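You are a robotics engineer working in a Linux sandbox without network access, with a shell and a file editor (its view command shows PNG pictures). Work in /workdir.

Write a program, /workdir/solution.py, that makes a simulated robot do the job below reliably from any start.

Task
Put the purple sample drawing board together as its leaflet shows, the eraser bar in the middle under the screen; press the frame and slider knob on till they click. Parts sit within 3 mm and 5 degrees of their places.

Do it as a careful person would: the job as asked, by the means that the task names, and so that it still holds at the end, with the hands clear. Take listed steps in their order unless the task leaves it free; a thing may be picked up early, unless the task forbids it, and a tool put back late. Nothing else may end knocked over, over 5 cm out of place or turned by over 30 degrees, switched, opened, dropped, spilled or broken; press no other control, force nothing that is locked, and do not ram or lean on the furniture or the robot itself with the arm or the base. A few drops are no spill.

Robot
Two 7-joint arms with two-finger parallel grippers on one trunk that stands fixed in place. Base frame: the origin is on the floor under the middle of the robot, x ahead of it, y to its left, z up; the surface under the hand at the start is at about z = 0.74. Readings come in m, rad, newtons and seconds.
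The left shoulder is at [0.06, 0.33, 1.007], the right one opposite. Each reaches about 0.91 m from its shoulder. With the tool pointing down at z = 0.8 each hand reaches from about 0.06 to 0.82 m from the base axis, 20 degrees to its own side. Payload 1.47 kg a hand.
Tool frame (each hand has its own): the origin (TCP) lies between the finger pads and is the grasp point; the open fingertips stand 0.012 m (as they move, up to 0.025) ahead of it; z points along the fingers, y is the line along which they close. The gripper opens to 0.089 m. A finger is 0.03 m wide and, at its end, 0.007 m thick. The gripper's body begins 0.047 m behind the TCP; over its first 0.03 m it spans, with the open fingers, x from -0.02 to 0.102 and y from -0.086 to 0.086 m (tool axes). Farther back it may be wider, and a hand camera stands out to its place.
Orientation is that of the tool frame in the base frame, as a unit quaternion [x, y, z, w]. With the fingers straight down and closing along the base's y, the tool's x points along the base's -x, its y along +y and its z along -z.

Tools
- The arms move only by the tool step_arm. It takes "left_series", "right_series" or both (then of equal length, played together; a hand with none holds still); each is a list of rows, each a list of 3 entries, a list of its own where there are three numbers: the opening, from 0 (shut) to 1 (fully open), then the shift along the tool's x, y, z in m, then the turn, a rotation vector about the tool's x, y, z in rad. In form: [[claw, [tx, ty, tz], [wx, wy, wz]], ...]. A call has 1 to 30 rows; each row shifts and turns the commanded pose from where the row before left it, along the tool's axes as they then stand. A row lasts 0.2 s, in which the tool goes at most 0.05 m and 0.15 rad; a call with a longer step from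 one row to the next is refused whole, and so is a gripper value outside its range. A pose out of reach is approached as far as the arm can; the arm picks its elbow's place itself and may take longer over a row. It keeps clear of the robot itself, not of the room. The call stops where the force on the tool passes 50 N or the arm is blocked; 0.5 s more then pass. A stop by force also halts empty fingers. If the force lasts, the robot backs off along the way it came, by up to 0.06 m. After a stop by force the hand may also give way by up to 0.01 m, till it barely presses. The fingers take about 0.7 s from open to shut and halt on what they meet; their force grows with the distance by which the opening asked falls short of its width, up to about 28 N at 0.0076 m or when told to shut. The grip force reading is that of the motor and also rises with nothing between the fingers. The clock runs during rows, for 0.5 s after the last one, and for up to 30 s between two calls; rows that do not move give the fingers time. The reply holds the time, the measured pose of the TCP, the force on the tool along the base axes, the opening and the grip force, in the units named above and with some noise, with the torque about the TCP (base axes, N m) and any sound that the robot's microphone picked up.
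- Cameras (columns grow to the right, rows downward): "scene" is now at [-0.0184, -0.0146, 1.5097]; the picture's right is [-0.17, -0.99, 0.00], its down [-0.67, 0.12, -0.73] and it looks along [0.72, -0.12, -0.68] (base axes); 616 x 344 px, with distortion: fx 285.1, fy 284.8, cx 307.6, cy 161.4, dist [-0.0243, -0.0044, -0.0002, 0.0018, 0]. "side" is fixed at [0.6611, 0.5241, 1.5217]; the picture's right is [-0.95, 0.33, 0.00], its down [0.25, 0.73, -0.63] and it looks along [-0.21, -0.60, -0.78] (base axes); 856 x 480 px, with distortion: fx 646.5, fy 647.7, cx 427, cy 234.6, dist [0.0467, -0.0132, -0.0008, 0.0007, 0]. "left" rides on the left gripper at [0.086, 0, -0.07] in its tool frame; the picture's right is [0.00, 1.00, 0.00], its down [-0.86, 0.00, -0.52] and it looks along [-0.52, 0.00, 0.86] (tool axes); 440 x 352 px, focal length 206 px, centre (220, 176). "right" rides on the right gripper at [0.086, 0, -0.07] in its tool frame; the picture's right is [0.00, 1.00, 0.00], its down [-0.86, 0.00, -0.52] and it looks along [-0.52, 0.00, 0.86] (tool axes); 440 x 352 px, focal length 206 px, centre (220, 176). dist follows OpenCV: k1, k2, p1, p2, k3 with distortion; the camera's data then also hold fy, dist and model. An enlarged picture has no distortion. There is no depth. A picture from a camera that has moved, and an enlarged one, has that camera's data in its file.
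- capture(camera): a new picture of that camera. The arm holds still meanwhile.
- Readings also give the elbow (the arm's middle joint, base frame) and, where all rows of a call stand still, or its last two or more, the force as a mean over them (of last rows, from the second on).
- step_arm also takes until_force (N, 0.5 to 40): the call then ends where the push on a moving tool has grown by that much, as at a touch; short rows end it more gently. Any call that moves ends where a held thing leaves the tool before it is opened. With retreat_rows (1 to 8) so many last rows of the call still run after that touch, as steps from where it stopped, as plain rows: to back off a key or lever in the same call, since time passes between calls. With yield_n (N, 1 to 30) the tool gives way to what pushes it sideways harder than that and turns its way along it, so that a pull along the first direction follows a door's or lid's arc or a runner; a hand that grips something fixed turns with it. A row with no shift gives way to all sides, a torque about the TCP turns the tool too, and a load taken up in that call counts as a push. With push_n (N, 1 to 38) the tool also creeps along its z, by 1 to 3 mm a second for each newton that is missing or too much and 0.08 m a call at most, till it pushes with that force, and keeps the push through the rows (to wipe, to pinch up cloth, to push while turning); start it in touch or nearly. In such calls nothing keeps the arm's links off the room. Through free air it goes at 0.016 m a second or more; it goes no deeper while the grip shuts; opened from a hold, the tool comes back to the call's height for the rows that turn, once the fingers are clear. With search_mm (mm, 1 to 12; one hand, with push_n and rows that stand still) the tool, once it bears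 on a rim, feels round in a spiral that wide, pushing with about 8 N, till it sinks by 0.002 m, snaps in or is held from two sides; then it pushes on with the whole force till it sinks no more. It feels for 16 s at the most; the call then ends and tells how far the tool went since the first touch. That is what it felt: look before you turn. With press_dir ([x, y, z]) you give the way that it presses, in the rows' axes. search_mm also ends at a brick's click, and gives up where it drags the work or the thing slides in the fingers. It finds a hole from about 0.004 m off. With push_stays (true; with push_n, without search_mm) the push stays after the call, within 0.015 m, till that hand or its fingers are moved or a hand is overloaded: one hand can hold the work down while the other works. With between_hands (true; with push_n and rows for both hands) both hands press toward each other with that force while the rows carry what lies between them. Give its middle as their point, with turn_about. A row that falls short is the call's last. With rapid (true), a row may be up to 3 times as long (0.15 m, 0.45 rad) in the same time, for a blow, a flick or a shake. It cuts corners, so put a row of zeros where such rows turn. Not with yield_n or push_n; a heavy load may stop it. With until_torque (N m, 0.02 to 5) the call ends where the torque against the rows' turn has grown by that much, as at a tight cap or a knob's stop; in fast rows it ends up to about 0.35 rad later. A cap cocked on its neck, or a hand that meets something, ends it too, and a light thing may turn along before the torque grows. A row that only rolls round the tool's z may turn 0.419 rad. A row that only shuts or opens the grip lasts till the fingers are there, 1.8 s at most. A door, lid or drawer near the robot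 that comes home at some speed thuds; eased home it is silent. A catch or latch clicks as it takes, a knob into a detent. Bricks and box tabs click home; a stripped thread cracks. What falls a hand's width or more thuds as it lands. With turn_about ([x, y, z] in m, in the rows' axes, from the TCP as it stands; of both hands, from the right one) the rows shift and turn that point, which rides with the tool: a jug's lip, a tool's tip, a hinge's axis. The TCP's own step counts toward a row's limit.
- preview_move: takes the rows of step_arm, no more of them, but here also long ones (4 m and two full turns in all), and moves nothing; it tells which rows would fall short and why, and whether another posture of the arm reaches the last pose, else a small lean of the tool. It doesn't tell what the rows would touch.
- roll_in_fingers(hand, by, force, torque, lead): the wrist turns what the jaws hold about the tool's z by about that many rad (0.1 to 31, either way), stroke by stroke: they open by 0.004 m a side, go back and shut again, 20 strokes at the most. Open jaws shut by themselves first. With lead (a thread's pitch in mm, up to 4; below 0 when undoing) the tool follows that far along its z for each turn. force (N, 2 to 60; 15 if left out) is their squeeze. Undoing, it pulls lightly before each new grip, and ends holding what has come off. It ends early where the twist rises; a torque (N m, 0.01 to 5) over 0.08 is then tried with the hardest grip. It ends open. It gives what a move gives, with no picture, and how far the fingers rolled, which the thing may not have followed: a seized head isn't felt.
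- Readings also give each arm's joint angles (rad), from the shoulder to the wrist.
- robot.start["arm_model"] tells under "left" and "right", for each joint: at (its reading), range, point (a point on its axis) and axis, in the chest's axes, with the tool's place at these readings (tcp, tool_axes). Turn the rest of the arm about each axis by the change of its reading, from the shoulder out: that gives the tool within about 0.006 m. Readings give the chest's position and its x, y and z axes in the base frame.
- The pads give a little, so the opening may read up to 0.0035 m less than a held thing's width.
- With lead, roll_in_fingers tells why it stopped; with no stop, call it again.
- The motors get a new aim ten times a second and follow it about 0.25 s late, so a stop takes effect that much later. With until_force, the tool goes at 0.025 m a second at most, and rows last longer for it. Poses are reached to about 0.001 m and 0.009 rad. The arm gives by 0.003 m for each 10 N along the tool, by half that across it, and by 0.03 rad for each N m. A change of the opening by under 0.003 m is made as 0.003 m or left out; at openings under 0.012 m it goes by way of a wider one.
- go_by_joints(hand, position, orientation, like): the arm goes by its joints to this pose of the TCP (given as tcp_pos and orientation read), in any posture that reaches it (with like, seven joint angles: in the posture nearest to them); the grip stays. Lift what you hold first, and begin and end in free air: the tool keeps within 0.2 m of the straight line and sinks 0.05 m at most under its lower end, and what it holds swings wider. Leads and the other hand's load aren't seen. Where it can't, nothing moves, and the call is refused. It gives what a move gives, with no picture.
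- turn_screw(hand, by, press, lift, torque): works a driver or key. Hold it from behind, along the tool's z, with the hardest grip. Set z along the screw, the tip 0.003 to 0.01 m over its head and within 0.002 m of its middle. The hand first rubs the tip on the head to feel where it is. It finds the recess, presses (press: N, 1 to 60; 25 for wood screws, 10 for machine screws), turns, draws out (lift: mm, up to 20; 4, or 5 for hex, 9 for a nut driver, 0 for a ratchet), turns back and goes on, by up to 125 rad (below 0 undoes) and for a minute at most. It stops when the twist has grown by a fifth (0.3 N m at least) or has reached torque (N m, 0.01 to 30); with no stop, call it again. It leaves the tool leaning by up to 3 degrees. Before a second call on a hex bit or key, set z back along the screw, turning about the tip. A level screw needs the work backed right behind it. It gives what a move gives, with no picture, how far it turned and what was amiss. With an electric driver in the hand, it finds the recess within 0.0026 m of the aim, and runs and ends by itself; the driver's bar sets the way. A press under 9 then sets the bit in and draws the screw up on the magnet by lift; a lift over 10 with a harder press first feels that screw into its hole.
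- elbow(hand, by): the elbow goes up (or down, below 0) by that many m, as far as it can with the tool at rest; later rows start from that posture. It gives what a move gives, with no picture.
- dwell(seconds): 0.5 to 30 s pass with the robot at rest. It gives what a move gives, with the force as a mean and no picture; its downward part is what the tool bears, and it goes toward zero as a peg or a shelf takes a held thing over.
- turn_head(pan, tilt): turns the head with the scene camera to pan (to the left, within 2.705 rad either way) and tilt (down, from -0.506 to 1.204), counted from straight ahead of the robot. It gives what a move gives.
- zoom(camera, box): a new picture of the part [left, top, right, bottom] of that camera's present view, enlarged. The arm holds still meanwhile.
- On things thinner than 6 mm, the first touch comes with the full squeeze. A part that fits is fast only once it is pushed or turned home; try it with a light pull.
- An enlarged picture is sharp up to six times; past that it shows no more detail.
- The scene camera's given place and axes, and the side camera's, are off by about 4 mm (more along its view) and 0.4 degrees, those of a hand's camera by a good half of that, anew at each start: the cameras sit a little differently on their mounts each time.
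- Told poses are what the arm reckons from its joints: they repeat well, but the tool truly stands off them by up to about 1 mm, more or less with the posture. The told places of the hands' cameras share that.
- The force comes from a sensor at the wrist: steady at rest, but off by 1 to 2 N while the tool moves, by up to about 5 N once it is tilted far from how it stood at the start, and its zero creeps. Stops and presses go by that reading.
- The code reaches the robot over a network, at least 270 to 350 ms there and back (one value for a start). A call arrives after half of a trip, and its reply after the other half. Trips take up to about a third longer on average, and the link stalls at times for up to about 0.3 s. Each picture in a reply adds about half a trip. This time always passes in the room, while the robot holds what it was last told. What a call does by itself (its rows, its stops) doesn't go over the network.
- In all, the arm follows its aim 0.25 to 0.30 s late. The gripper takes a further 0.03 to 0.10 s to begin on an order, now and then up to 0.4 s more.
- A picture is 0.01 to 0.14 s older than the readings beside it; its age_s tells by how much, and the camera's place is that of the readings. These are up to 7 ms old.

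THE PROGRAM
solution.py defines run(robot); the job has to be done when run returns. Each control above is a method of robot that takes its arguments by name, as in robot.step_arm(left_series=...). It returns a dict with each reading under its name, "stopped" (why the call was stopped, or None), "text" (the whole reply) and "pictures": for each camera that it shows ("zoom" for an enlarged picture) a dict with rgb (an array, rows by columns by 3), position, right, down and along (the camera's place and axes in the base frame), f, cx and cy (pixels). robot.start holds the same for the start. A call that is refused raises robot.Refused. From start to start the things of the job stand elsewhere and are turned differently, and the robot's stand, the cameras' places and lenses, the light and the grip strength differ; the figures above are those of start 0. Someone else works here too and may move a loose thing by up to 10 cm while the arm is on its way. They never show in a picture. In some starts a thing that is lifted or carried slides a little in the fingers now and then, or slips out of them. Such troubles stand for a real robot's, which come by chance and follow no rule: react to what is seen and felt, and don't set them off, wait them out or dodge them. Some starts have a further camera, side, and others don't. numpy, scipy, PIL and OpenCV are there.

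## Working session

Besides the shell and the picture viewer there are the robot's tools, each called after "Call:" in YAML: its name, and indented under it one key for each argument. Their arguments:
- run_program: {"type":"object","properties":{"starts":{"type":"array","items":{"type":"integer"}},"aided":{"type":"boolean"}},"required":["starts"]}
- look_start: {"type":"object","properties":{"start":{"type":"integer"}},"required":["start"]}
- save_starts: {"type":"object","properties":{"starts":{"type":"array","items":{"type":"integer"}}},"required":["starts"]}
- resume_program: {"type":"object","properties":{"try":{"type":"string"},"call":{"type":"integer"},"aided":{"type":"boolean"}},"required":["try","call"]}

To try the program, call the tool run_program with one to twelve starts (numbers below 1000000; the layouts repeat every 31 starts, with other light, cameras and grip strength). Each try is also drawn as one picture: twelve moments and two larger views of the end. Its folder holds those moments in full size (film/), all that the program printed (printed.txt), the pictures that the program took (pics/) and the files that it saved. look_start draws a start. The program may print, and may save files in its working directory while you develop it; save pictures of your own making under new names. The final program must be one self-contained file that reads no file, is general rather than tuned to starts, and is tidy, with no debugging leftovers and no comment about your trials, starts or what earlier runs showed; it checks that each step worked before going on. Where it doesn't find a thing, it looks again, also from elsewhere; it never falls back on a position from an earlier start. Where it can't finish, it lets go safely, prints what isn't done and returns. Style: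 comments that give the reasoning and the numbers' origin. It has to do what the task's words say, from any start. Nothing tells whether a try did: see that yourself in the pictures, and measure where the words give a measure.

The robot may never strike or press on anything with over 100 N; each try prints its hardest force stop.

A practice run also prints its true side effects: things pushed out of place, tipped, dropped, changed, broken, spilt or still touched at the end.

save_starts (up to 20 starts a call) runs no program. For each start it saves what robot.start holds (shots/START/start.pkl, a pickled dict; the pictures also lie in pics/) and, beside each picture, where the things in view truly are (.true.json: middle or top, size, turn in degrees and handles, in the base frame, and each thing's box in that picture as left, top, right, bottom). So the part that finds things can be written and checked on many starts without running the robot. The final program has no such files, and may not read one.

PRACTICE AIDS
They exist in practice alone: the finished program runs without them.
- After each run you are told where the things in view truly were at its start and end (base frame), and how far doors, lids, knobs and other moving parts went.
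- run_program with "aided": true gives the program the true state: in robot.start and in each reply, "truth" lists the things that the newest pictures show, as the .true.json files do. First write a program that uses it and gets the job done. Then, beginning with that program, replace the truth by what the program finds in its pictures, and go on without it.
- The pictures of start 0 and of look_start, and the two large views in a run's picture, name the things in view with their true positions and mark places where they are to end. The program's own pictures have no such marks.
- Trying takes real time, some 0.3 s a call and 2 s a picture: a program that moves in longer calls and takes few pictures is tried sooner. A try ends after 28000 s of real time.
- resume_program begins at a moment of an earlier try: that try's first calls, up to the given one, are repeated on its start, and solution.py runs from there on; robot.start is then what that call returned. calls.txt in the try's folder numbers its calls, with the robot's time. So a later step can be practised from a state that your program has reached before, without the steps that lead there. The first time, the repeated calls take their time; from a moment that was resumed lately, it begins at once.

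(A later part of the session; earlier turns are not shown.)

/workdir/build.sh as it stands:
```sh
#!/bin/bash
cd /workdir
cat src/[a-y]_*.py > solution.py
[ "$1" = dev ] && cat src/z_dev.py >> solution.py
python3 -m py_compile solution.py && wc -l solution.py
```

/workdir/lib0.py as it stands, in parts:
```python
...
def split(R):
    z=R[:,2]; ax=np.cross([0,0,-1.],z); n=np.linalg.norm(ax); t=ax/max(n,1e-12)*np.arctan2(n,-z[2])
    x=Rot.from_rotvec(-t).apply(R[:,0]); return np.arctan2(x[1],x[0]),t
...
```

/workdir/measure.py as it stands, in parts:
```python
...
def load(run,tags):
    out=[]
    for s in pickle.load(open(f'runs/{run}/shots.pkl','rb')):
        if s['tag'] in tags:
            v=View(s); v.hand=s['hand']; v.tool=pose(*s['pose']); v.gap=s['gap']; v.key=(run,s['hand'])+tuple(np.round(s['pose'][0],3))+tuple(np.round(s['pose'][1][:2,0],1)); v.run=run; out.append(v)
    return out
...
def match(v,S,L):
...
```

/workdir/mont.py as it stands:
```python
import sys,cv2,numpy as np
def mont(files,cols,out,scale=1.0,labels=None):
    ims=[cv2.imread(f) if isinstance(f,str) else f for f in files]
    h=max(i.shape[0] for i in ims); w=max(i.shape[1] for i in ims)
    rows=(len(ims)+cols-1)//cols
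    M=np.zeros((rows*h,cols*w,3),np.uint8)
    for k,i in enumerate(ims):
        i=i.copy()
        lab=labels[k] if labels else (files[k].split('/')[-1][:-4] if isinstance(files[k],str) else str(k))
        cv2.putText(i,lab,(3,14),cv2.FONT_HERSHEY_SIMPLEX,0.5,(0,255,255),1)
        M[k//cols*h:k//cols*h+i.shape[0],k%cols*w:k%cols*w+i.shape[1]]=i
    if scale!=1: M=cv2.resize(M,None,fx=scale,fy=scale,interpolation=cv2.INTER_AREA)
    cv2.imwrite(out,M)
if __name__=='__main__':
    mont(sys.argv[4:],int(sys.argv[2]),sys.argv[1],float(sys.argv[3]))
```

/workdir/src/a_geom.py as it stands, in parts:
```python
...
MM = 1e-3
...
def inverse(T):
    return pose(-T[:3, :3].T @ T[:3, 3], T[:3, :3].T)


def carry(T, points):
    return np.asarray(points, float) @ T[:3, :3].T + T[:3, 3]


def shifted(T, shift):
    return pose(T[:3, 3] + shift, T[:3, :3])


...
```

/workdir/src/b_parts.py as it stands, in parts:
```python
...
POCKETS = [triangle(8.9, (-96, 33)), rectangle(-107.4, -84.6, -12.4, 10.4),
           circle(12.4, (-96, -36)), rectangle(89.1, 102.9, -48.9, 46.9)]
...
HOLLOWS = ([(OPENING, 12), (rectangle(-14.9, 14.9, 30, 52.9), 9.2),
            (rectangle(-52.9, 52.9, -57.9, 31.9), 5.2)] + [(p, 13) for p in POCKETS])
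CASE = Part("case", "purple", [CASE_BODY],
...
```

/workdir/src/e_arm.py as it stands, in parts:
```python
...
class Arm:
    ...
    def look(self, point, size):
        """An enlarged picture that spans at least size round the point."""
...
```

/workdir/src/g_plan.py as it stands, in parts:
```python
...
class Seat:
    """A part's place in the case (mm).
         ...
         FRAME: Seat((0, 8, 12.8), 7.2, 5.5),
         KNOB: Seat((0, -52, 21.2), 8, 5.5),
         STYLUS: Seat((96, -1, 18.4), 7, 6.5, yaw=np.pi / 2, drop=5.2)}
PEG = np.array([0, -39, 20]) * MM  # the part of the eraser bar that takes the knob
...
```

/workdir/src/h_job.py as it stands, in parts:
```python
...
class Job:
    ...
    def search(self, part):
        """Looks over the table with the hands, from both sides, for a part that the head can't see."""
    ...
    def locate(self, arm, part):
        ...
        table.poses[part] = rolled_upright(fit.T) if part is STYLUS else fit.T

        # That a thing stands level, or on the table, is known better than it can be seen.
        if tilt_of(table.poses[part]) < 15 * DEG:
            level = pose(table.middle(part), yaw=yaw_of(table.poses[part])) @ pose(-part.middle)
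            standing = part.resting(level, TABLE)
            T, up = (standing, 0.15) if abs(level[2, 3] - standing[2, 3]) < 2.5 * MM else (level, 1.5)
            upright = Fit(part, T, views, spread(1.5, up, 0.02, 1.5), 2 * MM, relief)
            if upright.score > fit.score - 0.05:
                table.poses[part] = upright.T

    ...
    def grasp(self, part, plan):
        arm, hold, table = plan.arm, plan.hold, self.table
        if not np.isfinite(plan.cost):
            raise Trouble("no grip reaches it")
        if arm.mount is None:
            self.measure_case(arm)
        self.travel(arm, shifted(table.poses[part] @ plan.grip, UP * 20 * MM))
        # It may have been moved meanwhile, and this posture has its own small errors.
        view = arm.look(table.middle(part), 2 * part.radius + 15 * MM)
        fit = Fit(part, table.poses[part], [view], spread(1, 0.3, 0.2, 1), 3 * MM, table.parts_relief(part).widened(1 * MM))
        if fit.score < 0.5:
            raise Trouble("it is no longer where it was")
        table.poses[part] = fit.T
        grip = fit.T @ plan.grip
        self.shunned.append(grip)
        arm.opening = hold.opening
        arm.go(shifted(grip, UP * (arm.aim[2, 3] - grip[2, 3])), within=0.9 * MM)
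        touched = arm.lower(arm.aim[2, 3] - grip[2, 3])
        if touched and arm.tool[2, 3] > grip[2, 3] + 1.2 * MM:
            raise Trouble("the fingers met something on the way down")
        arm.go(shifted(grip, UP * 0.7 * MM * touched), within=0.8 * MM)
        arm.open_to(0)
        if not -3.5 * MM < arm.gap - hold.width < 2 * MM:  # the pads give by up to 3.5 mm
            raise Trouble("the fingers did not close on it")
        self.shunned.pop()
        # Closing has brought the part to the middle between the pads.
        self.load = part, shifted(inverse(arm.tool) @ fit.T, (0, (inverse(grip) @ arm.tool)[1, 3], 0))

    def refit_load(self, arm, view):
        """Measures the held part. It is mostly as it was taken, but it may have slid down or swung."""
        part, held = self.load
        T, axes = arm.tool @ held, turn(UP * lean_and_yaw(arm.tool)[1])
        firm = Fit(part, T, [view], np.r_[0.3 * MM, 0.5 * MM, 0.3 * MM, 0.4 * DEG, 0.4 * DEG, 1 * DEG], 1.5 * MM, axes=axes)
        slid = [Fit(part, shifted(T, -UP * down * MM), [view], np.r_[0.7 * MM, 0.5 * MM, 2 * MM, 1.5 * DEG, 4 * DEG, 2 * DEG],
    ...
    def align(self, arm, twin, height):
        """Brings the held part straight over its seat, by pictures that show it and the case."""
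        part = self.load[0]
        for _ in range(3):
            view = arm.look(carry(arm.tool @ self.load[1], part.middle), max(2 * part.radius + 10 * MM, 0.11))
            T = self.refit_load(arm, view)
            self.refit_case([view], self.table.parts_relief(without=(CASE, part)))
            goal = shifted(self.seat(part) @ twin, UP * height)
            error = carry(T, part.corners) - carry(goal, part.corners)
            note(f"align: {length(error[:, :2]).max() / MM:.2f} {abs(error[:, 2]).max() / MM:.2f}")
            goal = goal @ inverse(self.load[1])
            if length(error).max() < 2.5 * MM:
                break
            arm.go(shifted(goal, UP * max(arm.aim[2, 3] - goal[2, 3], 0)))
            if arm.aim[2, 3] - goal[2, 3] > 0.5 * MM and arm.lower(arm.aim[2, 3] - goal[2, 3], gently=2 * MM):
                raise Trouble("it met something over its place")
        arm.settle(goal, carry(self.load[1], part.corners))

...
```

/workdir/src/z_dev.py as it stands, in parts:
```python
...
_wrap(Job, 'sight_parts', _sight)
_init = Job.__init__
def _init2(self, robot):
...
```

```bash
cd /workdir && grep -v "settle" runs/019_start2/log.txt | cut -c1-200 | awk '/install frame/{f=1} f' | head -95; grep "aside\|down:" runs/019_start2/log.txt | tr '\n' ' '
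```

```text
[217] install frame t=354
[217] locate right frame t=354
[224]     fit 222 frame [0.96 0.97 0.96 0.96 0.97 0.96 0.96 0.96] 919 d [-4.57  1.54 -0.61  0.25  1.08 -0.75] z -0.3 tilt 0.1
[224] aside 283.86 above -12.88
[224]   plan right hold 2 pitch 0 roll 0 cost 0.0 staged False tilt after 0
[224] grasp frame  t=372
[230]     fit 227 frame [0.9] 433 d [-0.16 -0.19  0.23  0.06  0.    0.03] z 0.2 tilt 0.1
[231]     r {'until_force': 4} F [0.1, 0.1, 0.0] gap 0.0309 z 0.7742 
[234] insert frame  t=389
[238]     fit 238 frame [0.9 0.9 0.9 0.9] 346 d [ 0.22 -0.18 -0.47  0.59 -0.13  0.15] z 30.1 tilt 0.3
[238]     fit 238 case [0.99] 123 d [-0.06  0.25  0.18  0.    0.   -0.09] z 0.3 tilt 0.1
[238] align: 1.15 8.60
[240]     r {'until_force': 4} F [0.1, -0.1, -0.4] gap 0.0219 z 0.7964 
[241]     fit 241 frame [0.88 0.88 0.88 0.43] 344 d [ 0.04  0.47  0.39  0.37 -0.17 -0.  ] z 22.2 tilt 0.2
[241]     fit 241 case [1.] 153 d [-0.26 -0.03 -0.06  0.   -0.    0.01] z 0.2 tilt 0.1
[241] align: 0.66 0.27
[247]     r {'until_force': 4} F [0.3, -0.5, 2.3] gap 0.0219 z 0.7884 
[247] down: missing 1.4
[251] locate right frame t=411
[255]     fit 253 case [0.95] 772 d [ 0.11  0.04 -0.15  0.    0.    0.13] z 0.1 tilt 0.1
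[255]     fit 253 frame [0.96 0.97 0.96 0.96 0.96 0.96 0.96 0.96 0.96] 940 d [-0.07  0.24  1.2   0.04  0.17  0.27] z 14.2 tilt 0.2
[255] aside 0.48 above 1.45
[255] press_home frame t=416
[255]   plan right hold 0 pitch 0 roll 0 cost 0.0 staged False tilt after 0
[260]     r {'until_force': 4} F [-0.3, -0.1, 0.5] gap 0.0888 z 0.7827 stopped in row 6 (right hand): touch; the commanded pose now lies on the row's line, as far along as the tool got
[266]     r {} F [1.3, 1.0, 21.3] gap 0.0891 z 0.7813 heard: snap
[269] locate right frame t=436
[274]     fit 272 case [0.96] 766 d [-0.69 -0.63  0.06  0.    0.   -0.03] z 0.1 tilt 0.1
[274]     fit 272 frame [1.   1.   0.99 0.99 0.99 0.99 0.99 0.99 0.99] 926 d [-0.56 -0.85 -1.27  0.07  0.12 -0.06] z 13.0 tilt 0.1
[274] aside 0.22 above 0.12
[274] install knob t=442
[274] locate right eraser bar t=442
[278]     fit 276 case [1.] 487 d [-0.25  0.1  -0.07  0.    0.    0.  ] z 0.1 tilt 0.1
[278]     fit 276 eraser bar [0.96 0.12 0.15 0.11 0.12 0.18 0.29 0.25 0.26 0.35 0.35 0.94 0.48 0.36 0.48 0.29 0.32 0.19 0.18 0.21 0.17 0.16 0.89] 124 d [ 0.21 -0.73  1.14 -1.75 -0.07  0.24] z 6.1 tilt
[278] locate right knob t=449
[282]     fit 280 knob [0.99 0.99 0.99 0.99 0.99 0.99 0.99 0.98] 405 d [ 1.   -2.19 -0.44  0.06  0.07 -0.49] z -0.5 tilt 0.1
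[282] aside 81.83 above -21.36
[282]   plan right hold 0 pitch -16 roll 0 cost 1.1 staged False tilt after 0
[282] grasp knob  t=457
[286]     fit 284 knob [0.82] 325 d [ 0.15 -0.39  0.    0.12  0.04 -0.18] z -0.0 tilt 0.1
[287]     r {'until_force': 4} F [-0.7, 0.2, 0.5] gap 0.0297 z 0.7718 
[290] insert knob  t=475
[293]     fit 293 knob [0.62 0.72 0.74 0.15] 88 d [-0.16  0.02 -0.61  2.55 -0.05 -0.01] z 39.0 tilt 2.9
[293]     fit 293 case [0.94] 167 d [ 0.2  -0.36 -0.23  0.01 -0.    0.07] z -0.2 tilt 0.1
[293] align: 1.26 8.48
[295]     r {'until_force': 4} F [-0.2, 0.0, 0.2] gap 0.0207 z 0.8039 
[296]     fit 296 knob [0.77 0.74 0.21 0.26] 87 d [ 0.11 -0.21  0.47  0.1   0.01 -0.01] z 31.8 tilt 0.6
[296]     fit 296 case [0.95] 154 d [ 0.1  -0.22 -0.19  0.01 -0.    0.05] z -0.4 tilt 0.1
[296] align: 0.51 1.04
[299]     r {'until_force': 4} F [-0.6, -0.1, 3.3] gap 0.0207 z 0.7944 
[299] down: missing 1.5
[303] locate right knob t=492
[308]     fit 305 case [0.98] 274 d [-0.16  0.49  0.1   0.    0.   -0.12] z -0.3 tilt 0.1
[308]     fit 305 knob [0.96 0.97 0.96 0.97 0.97 0.96 0.95 0.96 0.96] 221 d [-0.05  0.95  2.19 -0.33  0.88 27.91] z 23.1 tilt 0.9
[308] aside 0.55 above 2.05
[308] press_home knob t=499
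[308]   plan right hold 0 pitch 0 roll 0 cost 0.0 staged False tilt after 0
[313]     r {'until_force': 4} F [-0.3, -0.1, 0.6] gap 0.0 z 0.8022 stopped in row 6 (right hand): touch; the commanded pose now lies on the row's line, as far along as the tool got
[318]     r {} F [0.5, 0.9, 16.8] gap 0.0 z 0.8006 heard: snap
[321] locate right knob t=519
[325]     fit 323 case [0.99] 271 d [-0.05  0.09  0.13  0.    0.   -0.01] z -0.1 tilt 0.1
[325]     fit 323 knob [0.96 0.96 0.96 0.95 0.94 0.95 0.96 0.96 0.96] 217 d [-1.08 -0.62 -1.11 -0.22  0.21  2.19] z 21.9 tilt 0.3
[325] aside 0.88 above 0.83
[325] install stylus t=524
[325] locate left stylus t=524
[330]     fit 328 stylus [0.32 0.97 0.82 0.81 0.97 0.8  0.98 0.97] 250 d [ 5.21 -3.52 -4.53  5.8  -3.63  3.21] z 20.8 tilt 14.4
[330] aside 308.95 above 2.67
[330]   plan left hold 0 pitch 0 roll 0 cost 2.5 staged False tilt after 0
[330] grasp stylus  t=536
[335]     fit 332 stylus [0.99] 138 d [ 0.37  0.69  0.15  0.02 -0.    0.13] z 21.0 tilt 0.0
[336]     l {'until_force': 4} F [0.1, 1.1, -0.6] gap 0.0195 z 0.7825 
[339] insert stylus  t=553
[343]     fit 343 stylus [0.81 0.97 0.97 0.65] 58 d [-0.49 -0.51 -0.46  0.37  0.05  0.23] z 42.0 tilt 0.3
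[343]     fit 343 case [0.99] 76 d [-0.02  0.25 -0.04 -0.   -0.   -0.05] z -0.2 tilt 0.1
[343] align: 1.53 14.91
[345]     l {'until_force': 4} F [0.4, 1.0, -0.6] gap 0.0105 z 0.7899 
[346]     fit 346 stylus [0.88 0.95 0.95 0.52] 59 d [ 0.05 -0.46  0.38  0.07  0.02 -0.06] z 28.0 tilt 0.4
[346]     fit 346 case [0.95] 77 d [ 0.08 -0.06 -0.07 -0.    0.   -0.02] z -0.2 tilt 0.1
[346] align: 0.77 0.65
[354]     l {'until_force': 4} F [0.3, 1.2, -0.1] gap 0.0105 z 0.7852 stopped in row 6 (left hand): touch; the commanded pose now lies on the row's line, as far along as the tool got
[354] down: missing 4.8
[358] locate left stylus t=577
[362]     fit 360 case [0.89] 379 d [ 1.19 -0.18  0.07  0.    0.    0.07] z -0.2 tilt 0.1
[362]     fit 360 stylus [0.97 0.97 0.96 0.81 0.96 0.81 0.95 0.96 0.96] 258 d [ 1.49 -0.35  2.05  0.3  -0.03  0.25] z 20.2 tilt 0.4
[362] aside 0.47 above 2.10
[362]   plan left hold 0 pitch -8 roll 0 cost inf staged False tilt after 0
[362] grasp stylus  t=582
[362] TROUBLE grasp no grip reaches it
[362] recover t=582
[362] survey t=582
[369]   sighted {'cas': (549, -38, 9, 0), 'era': (548, -25, 17, 1), 'scr': (549, -46, 14, 0), 'tri': (643, -63, 23, 1), 'squ': (644, -31, 23, 2), 'rou': (642, 3, 23, 0), 'fra': (549, -46, 20, 0), 'kno
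[369] install stylus t=590
[369] locate right stylus t=590
[374]     fit 372 case [0.88 0.88 0.88] 398 d [ 0.5   0.12  0.05  0.   -0.    0.04] z -0.1 tilt 0.1
[374]     fit 372 stylus [0.99 1.   0.99 0.83 0.99 0.82 0.98 0.98 0.99] 245 d [ 4.76 -0.43 -5.44  0.75 -0.3   0.04] z 20.0 tilt 0.8
[22] aside 220.87 above -5.20 [53] down: missing 0.5 [62] aside 0.49 above -0.30 [66] aside 368.08 above 3.38 [89] down: missing 5.7 [97] aside 0.79 above -0.49 [101] aside 142.42 above -13.11 [125] down: missing 0.9 [133] aside 0.60 above 0.62 [137] aside 75.47 above -12.87 [163] down: missing 3.2 [171] aside 0.84 above -0.06 [175] aside 122.98 above -13.13 [193] down: missing 1.5 [201] aside 2.25 above 0.37 [217] aside 0.63 above -0.88 [224] aside 283.86 above -12.88 [247] down: missing 1.4 [255] aside 0.48 above 1.45 [274] aside 0.22 above 0.12 [282] aside 81.83 above -21.36 [299] down: missing 1.5 [308] aside 0.55 above 2.05 [325] aside 0.88 above 0.83 [330] aside 308.95 above 2.67 [354] down: missing 4.8 [362] aside 0.47 above 2.10 [374] aside 0.34 above 1.85 [385] aside 0.32 above 1.96 [396] aside 0.34 above 1.86 [407] aside 0.32 above 1.85 [418] aside 0.29 above 1.86 
```

```bash
cd /workdir && grep -v "settle" runs/019_start2/log.txt | cut -c1-200 | awk '/install square/{f=1} /install frame/{f=0} f' | grep "fit\|down\|TROU"; python3 mont.py tmp/m.jpg 4 0.9 runs/019_start2/ov/{199_round*,201_round*,20[3-9]_round*,276_eraser*,284_knob*,293_knob*,296_knob*,343_sty*,346_case*,360_sty*,362_case*,15[3-9]_square*}
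```

```text
[137]     fit 135 square stamp [0.96 0.96 0.96 0.95 0.95 0.96 0.96 0.97] 357 d [-1.85 -1.24  0.05  0.02  0.01 -0.24] z -0.0 tilt 0.0
[147]     fit 143 square stamp [0.87] 250 d [-0.03 -0.07 -0.07  0.09 -0.01  0.01] z -0.1 tilt 0.1
[157]     fit 157 square stamp [0.59 0.69 0.72 0.37] 47 d [-0.63 -0.01 -1.5   0.22  0.35 -0.15] z 27.4 tilt 0.4
[157]     fit 157 case [0.83 0.83 0.83] 254 d [ 0.34  0.01  0.31  0.   -0.   -0.12] z 0.1 tilt 0.0
[160]     fit 160 square stamp [0.82 0.86 0.41 0.4 ] 49 d [-0.02 -0.14 -0.13  0.41  0.15 -0.14] z 21.0 tilt 0.3
[160]     fit 160 case [0.88] 173 d [ 0.05  0.2  -0.04  0.    0.   -0.06] z 0.1 tilt 0.0
[163] down: missing 3.2
[171]     fit 169 case [0.89] 653 d [ 0.25  0.07 -0.05  0.01  0.    0.12] z 0.0 tilt 0.1
[171]     fit 169 square stamp [0.91 0.9  0.92 0.89 0.84 0.89 0.91 0.96 0.88] 214 d [-0.09  0.47 -0.61  2.33 -0.34  0.31] z 12.5 tilt 2.4
[175]     fit 173 round stamp [0.95 0.95 0.95 0.95 0.95 0.95 0.95 0.96] 313 d [-2.71 -0.63  0.08  0.02  0.03 -0.34] z -0.0 tilt 0.0
[178]     fit 177 round stamp [0.95] 237 d [-0.58 -0.   -0.14  0.13 -0.07 -0.05] z -0.2 tilt 0.2
[186]     fit 186 round stamp [0.51 0.65 0.67 0.47] 42 d [-0.37 -0.15 -1.83  0.41  0.24 -0.  ] z 29.1 tilt 0.7
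[186]     fit 186 case [0.83 0.86 0.54] 116 d [-0.27  1.26  0.03  0.    0.   -0.73] z 0.1 tilt 0.1
[189]     fit 189 round stamp [0.52 0.51 0.63 0.41] 43 d [-0.21  0.16 -1.89 -0.61 -2.47 -0.04] z 21.2 tilt 2.1
[189]     fit 189 case [0.95] 86 d [-0.1   0.11  0.21 -0.   -0.   -0.13] z 0.5 tilt 0.1
[193] down: missing 1.5
[201]     fit 199 case [0.86 0.86 0.88] 340 d [ 0.13 -0.2  -0.29 -0.    0.    0.12] z 0.2 tilt 0.0
[201]     fit 199 round stamp [0.73 0.77 0.78 0.84 0.84 0.82 0.83 0.8  0.66 0.58 0.76 0.78 0.58 0.33 0.73] 177 d [-0.83 -1.95  0.11 -6.   10.51 70.96] z 13.7 tilt 11.3
[205] TROUBLE grasp it is no longer where it was
[205]     fit 205 round stamp [0.35] 199 d [-0.19 -0.99  0.08  0.03 -0.   -0.09] z 13.8 tilt 11.3
[217]     fit 215 case [0.91] 404 d [ 0.36 -0.12 -0.12  0.01  0.    0.24] z 0.1 tilt 0.1
[217]     fit 215 round stamp [0.29 0.92 0.71 0.91 0.92 0.92 0.92 0.91 0.88] 175 d [-14.55  -1.45  12.42   0.58  -1.11   3.64] z 12.3 tilt 1.3
```

View /workdir/tmp/m.jpg

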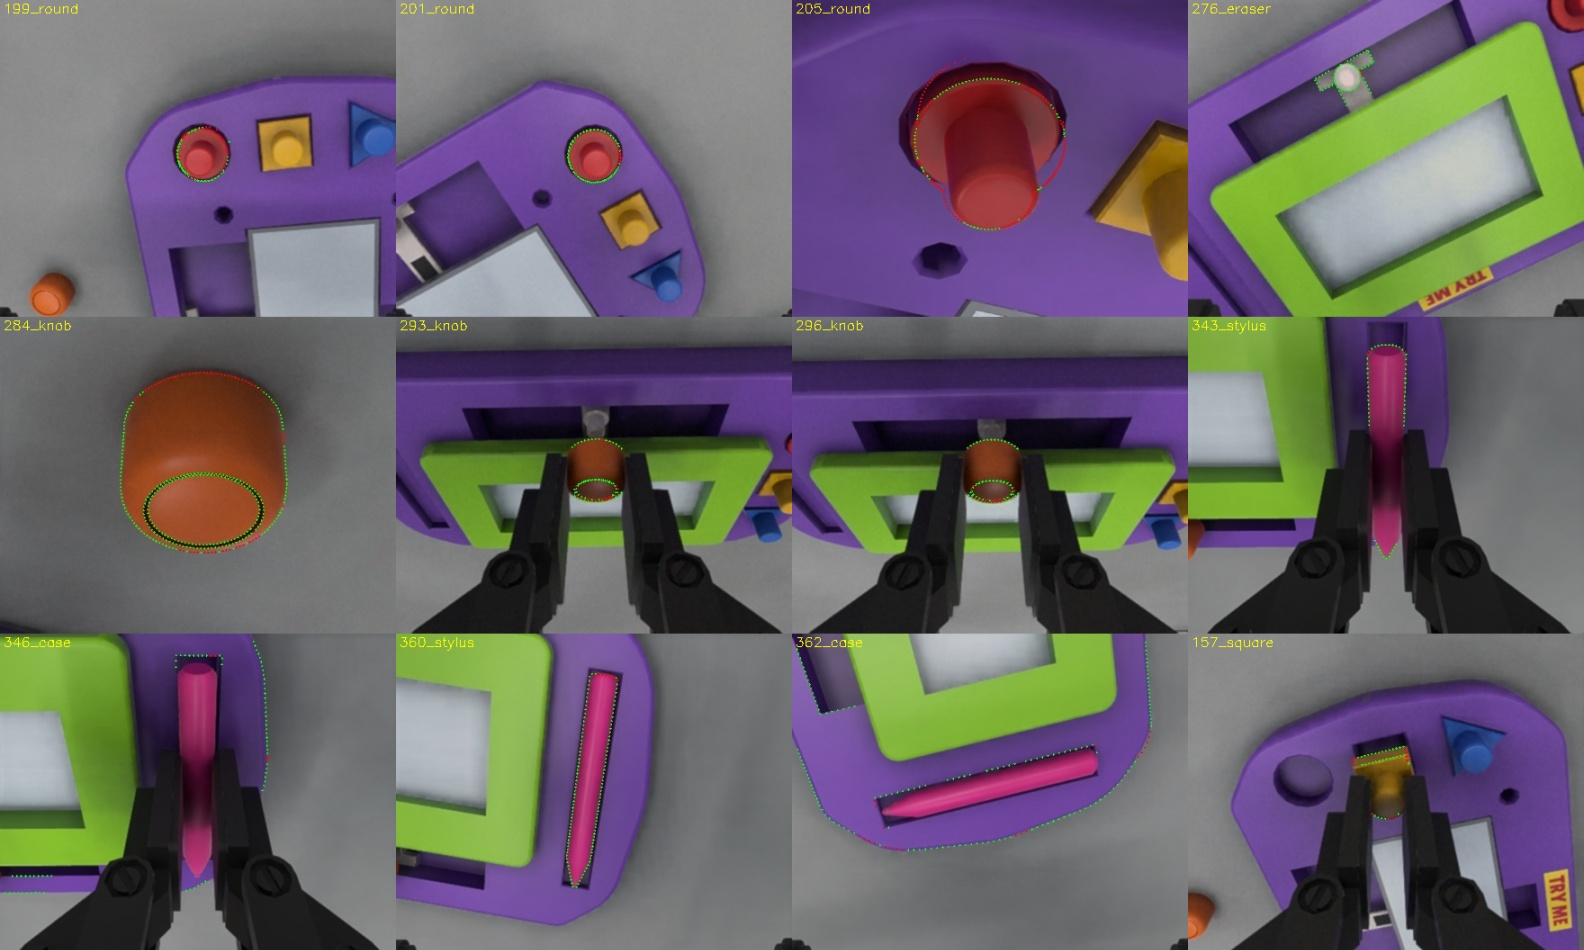

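```bash
cd /workdir && grep -v "settle" runs/019_start2/log.txt | cut -c1-150 | awk '/install triangle/{f=1} /install frame/{f=0} f' | grep "until\|align\|plan"; python3 - <<'EOF'
import cv2,glob
from mont import mont
ims=[]
for f in sorted(glob.glob('runs/019_start2/ov/1[0-9][0-9]_*.jpg')):
    n=int(f.split('/')[-1][:3])
    if 'case' in f or 'survey' in f: continue
    if n in (113,114,115,116,117,118,119,120,157,160,186,189):
        im=cv2.imread(f); h,w=im.shape[:2]; ims.append(cv2.resize(im[100:240,150:290],None,fx=2.8,fy=2.8,interpolation=cv2.INTER_CUBIC)); print(f)
import numpy as np
while len(ims)%3: ims.append(ims[0]*0)
cv2.imwrite('tmp/m.jpg',np.vstack([np.hstack(ims[i:i+3]) for i in range(0,len(ims),3)]))
EOF
```

```text
[101]   plan left hold 0 pitch 8 roll 0 cost 0.9 staged False tilt after 0
[106]     l {'until_force': 4} F [0.1, 1.3, -0.3] gap 0.0216 z 0.7773 
[113] align: 2.39 8.10
[116]     l {'until_force': 4} F [0.4, 0.9, 0.0] gap 0.0123 z 0.7995 
[117] align: 0.75 1.31
[125]     l {'until_force': 4} F [-1.0, 1.6, 2.8] gap 0.0123 z 0.7904 
[137]   plan right hold 0 pitch 8 roll 0 cost 1.2 staged False tilt after 0
[148]     r {'until_force': 4} F [-0.3, 0.5, 0.2] gap 0.0207 z 0.7777 
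[157] align: 1.09 5.34
[159]     r {'until_force': 4} F [-0.8, 0.5, 0.1] gap 0.0123 z 0.7987 
[160] align: 0.55 1.10
[163]     r {'until_force': 4} F [-0.9, -0.1, 0.2] gap 0.0123 z 0.794 stopped in row 7 (right hand): touch; the commanded pose now lies on the row's l
[175]   plan right hold 0 pitch 8 roll 0 cost 0.9 staged False tilt after 0
[179]     r {'until_force': 4} F [-0.1, 0.5, -0.1] gap 0.0216 z 0.7766 
[186] align: 0.96 6.92
[188]     r {'until_force': 4} F [-0.2, 0.4, 0.3] gap 0.012 z 0.8022 
[189] align: 1.69 1.81
[193]     r {'until_force': 4} F [-0.7, 0.5, 0.5] gap 0.012 z 0.7964 stopped in row 7 (right hand): touch; the commanded pose now lies on the row's li
[201]   plan left hold 0 pitch 0 roll 0 cost 0.3 staged False tilt after 0
runs/019_start2/ov/113_triangle.jpg
runs/019_start2/ov/117_triangle.jpg
runs/019_start2/ov/157_square.jpg
runs/019_start2/ov/160_square.jpg
runs/019_start2/ov/186_round.jpg
runs/019_start2/ov/189_round.jpg
```

View /workdir/tmp/m.jpg

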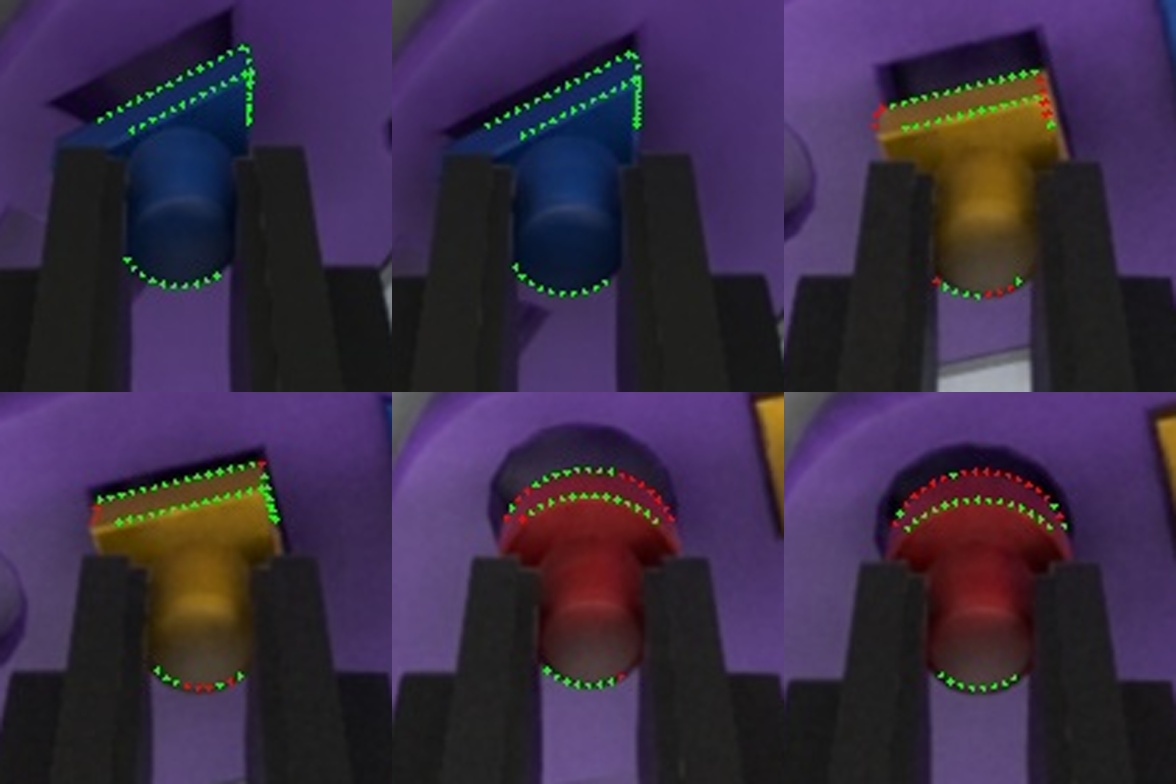

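```bash
cd /workdir && cat > sub.py <<'EOF'
def sub(path, pairs):
    s=open(path).read()
    for a,b in pairs:
        assert s.count(a)==1, (path, s.count(a), a)
        s=s.replace(a,b)
    open(path,'w').write(s)
def between(path, a, b, new):
    s=open(path).read(); i=s.index(a); j=s.index(b,i) if b else len(s)
    open(path,'w').write(s[:i]+new+s[j:])
EOF
python3 - <<'EOF'
from sub import *
sub('src/g_plan.py',[("KNOB: Seat((0, -52, 21.2), 8, 5.5)","KNOB: Seat((0, -52, 21.7), 7.5, 5)"),
("STYLUS: Seat((96, -1, 18.4), 7, 6.5, yaw=np.pi / 2, drop=5.2)","STYLUS: Seat((96, -1, 20), 5.5, 4.6, yaw=np.pi / 2, drop=3.6)")])
sub('src/b_parts.py',[("""[(p, 13) for p in POCKETS])""","""[*zip(POCKETS, (13, 13, 13, 14.5))])""")])
sub('src/h_job.py',[("""        self.load = part, shifted(inverse(arm.tool) @ fit.T, (0, (inverse(grip) @ arm.tool)[1, 3], 0))
""","""        self.load = part, shifted(inverse(arm.tool) @ fit.T, (0, (inverse(grip) @ arm.tool)[1, 3], 0))
        self.look_at_load(arm)

    def look_at_load(self, arm):
        part, held = self.load
        return arm.look(carry(arm.tool @ held, part.middle), max(2 * part.radius + 10 * MM, 0.11))
"""),
("view = arm.look(carry(arm.tool @ self.load[1], part.middle), max(2 * part.radius + 10 * MM, 0.11))","view = self.look_at_load(arm)"),
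("if upright.score > fit.score - 0.05:","if upright.score > fit.score - (0.15 if part.radius < 25 * MM else 0.05):")])
s=open('src/z_dev.py').read()
s=s.replace("_init = Job.__init__","""_lal = Job.look_at_load
def _lal2(self, arm):
    v = _lal(self, arm); os.makedirs('held', exist_ok=True)
    pickle.dump(dict(part=self.load[0].name, held=self.load[1], tool=arm.tool, rgb=v.rgb.astype(np.float16), camera=v.camera, f=v.f, centre=v.centre,
                     in_front=v.in_front, gap=arm.gap, poses={p.name: T for p, T in self.table.poses.items()}), open(f'held/{v.n:03d}.pkl', 'wb'))
    return v
Job.look_at_load = _lal2
_init = Job.__init__""")
open('src/z_dev.py','w').write(s)
EOF
./build.sh dev
cat > summ.py <<'EOF'
import sys,re,glob
for d in sys.argv[1:]:
    L=open(d+'/log.txt').read().split('\n'); o=d.split('/')[-1]+':'
    for l in L:
        m=re.match(r'\[(\d+)\] +(.*)',l)
        if not m:
            if l.strip(): o+='\n   !'+l[:150]
            continue
        n,t=m.groups()
        if t.startswith('install'): o+=f"\n  [{n}]{t.split()[1][:6]}"
        elif t.startswith('plan'): w=t.split(); o+=' plan none' if w[1]=='none' else f" {w[1][0]}h{w[3]}p{w[5]}r{w[7]}c{w[9]}{'>' if w[11]=='True' else ''}".replace('r0c','c').replace('r-0c','c')
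        elif t.startswith('down'): o+=' v'+t.split()[-1]
        elif t.startswith('searched'): o+=' S'+t.split()[-1]
        elif t.startswith('aside'): w=t.split(); o+=f" ({float(w[1]):.1f},{float(w[3]):.1f})" if float(w[1])<20 else ''
        elif t.startswith('TROUBLE'): o+=f" [{n}]!{t[8:].split(';')[0].replace('stopped in row','row').replace('the held thing left the tool','SLIP')[:70]}"
        elif 'heard' in t: o+=' *'+t.split('heard: ')[1][:12]+'@'+re.search(r'F \[.*?, .*?, (.*?)\]',t)[1]
        elif t.startswith(('slider','search ','inspect')): o+=' '+t.split(' t=')[0]
        elif t.startswith('mounts'): o+=f"\n  calls {n} real {t.split()[-1]}"
    print(o)
EOF
```

```text
1702 solution.py
```

Call:
run_program:
  starts: [0,12,25]

```text
start 0: the program ran to its end; ended at 553 s after 358 calls; force stops 0; side effects: none; picture: runs/020_start0/film.png
truly, at the start (base frame, m): drawing board case middle [0.607, -0.09, 0.75], turned -90.0 degrees; eraser bar middle [0.501, 0.092, 0.752], turned 170.0 degrees; screen panel middle [0.726, 0.113, 0.76], turned -91.0 degrees; round shape stamp middle [0.74, 0.009, 0.751], turned 97.0 degrees; square shape stamp middle [0.509, 0.221, 0.751], turned 46.0 degrees; triangle shape stamp middle [0.48, -0.154, 0.751], turned -101.0 degrees; drawing stylus middle [0.565, 0.115, 0.761], turned -91.0 degrees; screen frame middle [0.534, -0.29, 0.748], turned -176.0 degrees; slider knob middle [0.743, -0.26, 0.747], turned 93.0 degrees; capital a sign letter middle [0.575, 0.295, 0.765], turned 170.0 degrees; parts rest middle [0.656, 0.114, 0.75], turned -91.0 degrees; capital h sign letter middle [0.56, 0.38, 0.765], turned -78.0 degrees; capital h sign letter middle [0.66, 0.27, 0.765],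 turned -82.0 degrees; capital b sign letter middle [0.645, 0.345, 0.765], turned -110.0 degrees; drawing board leaflet middle [0.892, -0.1, 0.873], turned -90.0 degrees; capital t sign letter middle [0.555, 0.47, 0.765], turned -125.0 degrees
truly, at the end (base frame, m): drawing board case middle [0.607, -0.089, 0.75], turned -90.0 degrees; eraser bar middle [0.593, -0.09, 0.757], turned -90.0 degrees; screen panel middle [0.615, -0.089, 0.756], turned -90.0 degrees; round shape stamp middle [0.571, 0.006, 0.764], turned 37.0 degrees; square shape stamp middle [0.605, 0.007, 0.764], turned 0.0 degrees; triangle shape stamp middle [0.643, 0.006, 0.764], turned -90.0 degrees; drawing stylus middle [0.605, -0.186, 0.76], turned 0.0 degrees; screen frame middle [0.614, -0.089, 0.761], turned -90.0 degrees; slider knob middle [0.554, -0.09, 0.769], turned 91.0 degrees; ring case middle [0.44, -0.595, 0.753], turned -80.0 degrees; pink birthday box left front ear middle [0.318, -0.703, 0.741], turned to -0.0 degrees (shut 90.0, open 0.0); pink birthday box left side middle [0.411, -0.703, 0.741], turned to -0.0 degrees (shut 90.0, open 0.0); capital r sign letter middle [0.55, 0.57, 0.765], turned -30.0 degrees; capital t sign letter middle [0.555, 0.47, 0.765], turned -125.0 degrees; pink birthday box left back ear middle [0.502, -0.703, 0.741], turned to 0.0 degrees (shut 90.0, open 0.0); capital y sign letter middle [0.555, 0.67, 0.765], turned 10.0 degrees
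truly, parts that move: pink birthday box left front ear turns from 90 (shut) to 0 (open) degrees: -0 at the start, -0 to -0 on the way, -0 at the end; pink birthday box left side turns from 90 (shut) to 0 (open) degrees: -0 at the start, -0 to -0 on the way, -0 at the end; pink birthday box left back ear turns from 90 (shut) to 0 (open) degrees: 0 at the start, 0 to 0 on the way, 0 at the end; pink birthday box front wall turns from 90 (shut) to 0 (open) degrees: -0 at the start, -0 to -0 on the way, -0 at the end; pink birthday box left lid wing turns from 90 (shut) to 0 (open) degrees: 0 at the start, 0 to 0 on the way, 0 at the end
The drawing board is put together.

start 12: the program ran to its end; ended at 594 s after 366 calls; force stops 0; side effects: none; picture: runs/020_start12/film.png
truly, at the start (base frame, m): drawing board case middle [0.578, -0.106, 0.75], turned 39.0 degrees; eraser bar middle [0.642, 0.151, 0.768], turned -5.0 degrees; screen panel middle [0.754, 0.12, 0.76], turned -95.0 degrees; round shape stamp middle [0.742, -0.274, 0.751], turned -170.0 degrees; square shape stamp middle [0.523, 0.055, 0.751], turned 113.0 degrees; triangle shape stamp middle [0.74, -0.324, 0.751], turned -122.0 degrees; drawing stylus middle [0.594, 0.134, 0.761], turned -95.0 degrees; screen frame middle [0.589, -0.317, 0.748], turned 9.0 degrees; slider knob middle [0.811, -0.272, 0.747], turned 136.0 degrees; pink birthday box left front ear middle [0.368, -0.703, 0.741], turned to -0.0 degrees (shut 90.0, open 0.0); ring case middle [0.49, -0.595, 0.753], turned -80.0 degrees; pink birthday box left side middle [0.461, -0.703, 0.741], turned to -0.0 degrees (shut 90.0, open 0.0); pink birthday box wall top middle [0.339, -0.81, 0.741], turned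 to -0.0 degrees (shut 90.0, open 0.0); pink birthday box front wall middle [0.368, -0.81, 0.741], turned to -0.0 degrees (shut 90.0, open 0.0); pink birthday box inner wall middle [0.311, -0.81, 0.741], turned to -0.0 degrees (shut 90.0, open 0.0); capital a sign letter middle [0.625, 0.295, 0.765], turned 170.0 degrees
truly, at the end (base frame, m): drawing board case middle [0.575, -0.108, 0.75], turned 39.0 degrees; eraser bar middle [0.583, -0.118, 0.757], turned 39.0 degrees; screen panel middle [0.57, -0.101, 0.756], turned 39.0 degrees; round shape stamp middle [0.523, -0.196, 0.764], turned -132.0 degrees; square shape stamp middle [0.501, -0.168, 0.764], turned 129.0 degrees; triangle shape stamp middle [0.484, -0.141, 0.764], turned -81.0 degrees; drawing stylus middle [0.652, -0.049, 0.76], turned 129.0 degrees; screen frame middle [0.57, -0.102, 0.761], turned 39.0 degrees; slider knob middle [0.607, -0.148, 0.769], turned 54.0 degrees; ring case middle [0.49, -0.595, 0.753], turned -80.0 degrees; pink birthday box left front ear middle [0.368, -0.703, 0.741], turned to -0.0 degrees (shut 90.0, open 0.0); pink birthday box left side middle [0.461, -0.703, 0.741], turned to -0.0 degrees (shut 90.0, open 0.0); capital r sign letter middle [0.6, 0.57, 0.765], turned -30.0 degrees; pink birthday box wall top middle [0.339, -0.81, 0.741], turned to -0.0 degrees (shut 90.0, open 0.0); pink birthday box inner wall middle [0.311, -0.81, 0.741], turned to -0.0 degrees (shut 90.0, open 0.0); pink birthday box front wall middle [0.368, -0.81, 0.741], turned to -0.0 degrees (shut 90.0, open 0.0)
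truly, parts that move: pink birthday box left front ear turns from 90 (shut) to 0 (open) degrees: -0 at the start, -0 to -0 on the way, -0 at the end; pink birthday box left side turns from 90 (shut) to 0 (open) degrees: -0 at the start, -0 to -0 on the way, -0 at the end; pink birthday box wall top turns from 90 (shut) to 0 (open) degrees: -0 at the start, -0 to -0 on the way, -0 at the end; pink birthday box front wall turns from 90 (shut) to 0 (open) degrees: -0 at the start, -0 to -0 on the way, -0 at the end; pink birthday box inner wall turns from 90 (shut) to 0 (open) degrees: -0 at the start, -0 to -0 on the way, -0 at the end; pink birthday box left lid wing turns from 90 (shut) to 0 (open) degrees: 0 at the start, 0 to 0 on the way, 0 at the end; pink birthday box left back ear turns from 90 (shut) to 0 (open) degrees: 0 at the start, 0 to 0 on the way, 0 at the end
square stamp: it is no longer where it was
The drawing board is put together.

start 25: the program ran to its end; ended at 647 s after 392 calls; force stops 0; side effects: none; picture: runs/020_start25/film.png
truly, at the start (base frame, m): drawing board case middle [0.553, -0.063, 0.75], turned 167.0 degrees; eraser bar middle [0.514, 0.181, 0.752], turned 178.0 degrees; screen panel middle [0.764, 0.184, 0.76], turned -97.0 degrees; round shape stamp middle [0.746, -0.04, 0.751], turned -104.0 degrees; square shape stamp middle [0.718, -0.173, 0.751], turned 4.0 degrees; triangle shape stamp middle [0.723, -0.095, 0.751], turned -164.0 degrees; drawing stylus middle [0.604, 0.204, 0.761], turned -97.0 degrees; screen frame middle [0.755, -0.321, 0.748], turned -96.0 degrees; slider knob middle [0.709, 0.084, 0.747], turned 18.0 degrees; capital a sign letter middle [0.625, 0.345, 0.765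], turned 170.0 degrees; parts rest middle [0.695, 0.192, 0.75], turned -97.0 degrees; capital h sign letter middle [0.61, 0.43, 0.765], turned -78.0 degrees; capital h sign letter middle [0.71, 0.32, 0.765], turned -82.0 degrees; capital b sign letter middle [0.695, 0.395, 0.765], turned -110.0 degrees
truly, at the end (base frame, m): drawing board case middle [0.555, -0.064, 0.75], turned 167.0 degrees; eraser bar middle [0.558, -0.051, 0.757], turned 167.0 degrees; screen panel middle [0.553, -0.071, 0.756], turned 167.0 degrees; round shape stamp middle [0.656, -0.051, 0.764], turned -136.0 degrees; square shape stamp middle [0.648, -0.085, 0.764], turned -13.0 degrees; triangle shape stamp middle [0.64, -0.122, 0.764], turned 167.0 degrees; drawing stylus middle [0.461, -0.04, 0.761], turned -103.0 degrees; screen frame middle [0.553, -0.071, 0.761], turned -13.0 degrees; slider knob middle [0.566, -0.013, 0.769], turned -67.0 degrees; pink birthday box left front ear middle [0.368, -0.653, 0.741], turned to -0.0 degrees (shut 90.0, open 0.0); ring case middle [0.49, -0.545, 0.753], turned -80.0 degrees; pink birthday box left side middle [0.461, -0.653, 0.741], turned to -0.0 degrees (shut 90.0, open 0.0); pink birthday box wall top middle [0.339, -0.76, 0.741], turned to -0.0 degrees (shut 90.0, open 0.0); pink birthday box inner wall middle [0.311, -0.76, 0.741], turned to -0.0 degrees (shut 90.0, open 0.0); pink birthday box front wall middle [0.368, -0.76, 0.741], turned to -0.0 degrees (shut 90.0, open 0.0); pink birthday box middle [0.461, -0.76, 0.741], turned -90.0 degrees
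truly, parts that move: pink birthday box left front ear turns from 90 (shut) to 0 (open) degrees: -0 at the start, -0 to -0 on the way, -0 at the end; pink birthday box left side turns from 90 (shut) to 0 (open) degrees: -0 at the start, -0 to -0 on the way, -0 at the end; pink birthday box wall top turns from 90 (shut) to 0 (open) degrees: -0 at the start, -0 to -0 on the way, -0 at the end; pink birthday box inner wall turns from 90 (shut) to 0 (open) degrees: -0 at the start, -0 to -0 on the way, -0 at the end; pink birthday box front wall turns from 90 (shut) to 0 (open) degrees: -0 at the start, -0 to -0 on the way, -0 at the end; pink birthday box left lid wing turns from 90 (shut) to 0 (open) degrees: 0 at the start, 0 to 0 on the way, 0 at the end; pink birthday box left back ear turns from 90 (shut) to 0 (open) degrees: 0 at the start, 0 to 0 on the way, 0 at the end
round stamp: it is no longer where it was
The drawing board is put together.
```

```bash
cd /workdir && python3 summ.py runs/020_*
```

```text
020_start0:
  [15]eraser lh1p0c0.4 v2.5 (0.2,-0.2)
  [57]screen lh0p16c2.4 v-0.1 (0.6,-0.3)
  [95]triang rh0p0c0.0 v1.0 (0.6,-0.5)
  [128]square lh0p0c0.0 v3.6 (0.3,-0.5)
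  [163]round lh0p16c2.1 v4.0 (0.5,-1.4)
  [193]frame rh2p0c0.0 v1.1 (0.4,1.4) rh0p0c0.0 *snap@21.8 (0.1,0.2)
  [246]knob rh0p0c0.9 v1.5 (0.2,1.6) rh0p0c0.0 *snap@14.4 (0.7,0.4)
  [300]stylus rh0p0c4.1 v2.6 (0.6,0.5) inspect (0.4,-0.2) (0.3,-1.0) (0.5,-1.3) slider 0.8
  calls 358 real 530
020_start12:
  [14]eraser lh2p0c0.9 v0.1 (0.4,-0.5)
  [56]screen lh0p16r-3c5.6 v0.2 (0.6,-0.4)
  [87]triang rh0p0c0.0 v4.8 v-0.5 (0.6,-0.3)
  [124]square rh0p0c0.0 [130]!grasp it is no longer where it was
  [138]square lh0p0c0.0 v0.1 (0.1,-0.6)
  [174]round rh0p0c0.0 v0.2 (0.5,-1.2)
  [206]frame rh3p0c0.0 v1.8 (0.3,1.3) rh0p0c0.0 *snap@23.2 (0.1,0.1)
  [261]knob rh0p24c2.4 v1.5 (0.8,1.6) rh0p0c0.0 *snap@12.5 (1.2,0.3)
  [313]stylus lh0p0c3.9 v4.4 (1.5,0.8) inspect (0.3,0.7) (0.3,-0.7) (0.3,-1.1) slider 0.5
  calls 366 real 563
020_start25:
  [14]eraser lh1p0c0.0 v0.4 (0.1,-0.2)
  [51]screen lh0p0r3c5.2 v4.4 (0.2,-0.3)
  [85]triang rh0p0c1.1 v3.2 (0.8,-1.3)
  [120]square rh0p0c0.0 v-0.2 (0.4,-0.9)
  [158]round rh0p16c1.9 [164]!grasp it is no longer where it was
  [172]round rh0p0c0.9 v0.2 (0.3,-1.4)
  [204]frame rh3p0c0.5 v5.3 (0.2,1.4) rh0p0c0.0 *snap@22.3 (0.2,0.1)
  [258]knob lh0p0c1.4 v-0.3 (0.7,1.7) lh0p0c0.0 *snap@16.3 (1.8,0.3)
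  [320]stylus lh0p0c2.4 v3.9 (0.8,0.6) inspect (0.7,-1.1) (0.5,-1.2) (0.4,-1.4) slider 1.8 lh0p0c1.1 slider 0.7
  calls 392 real 591
```

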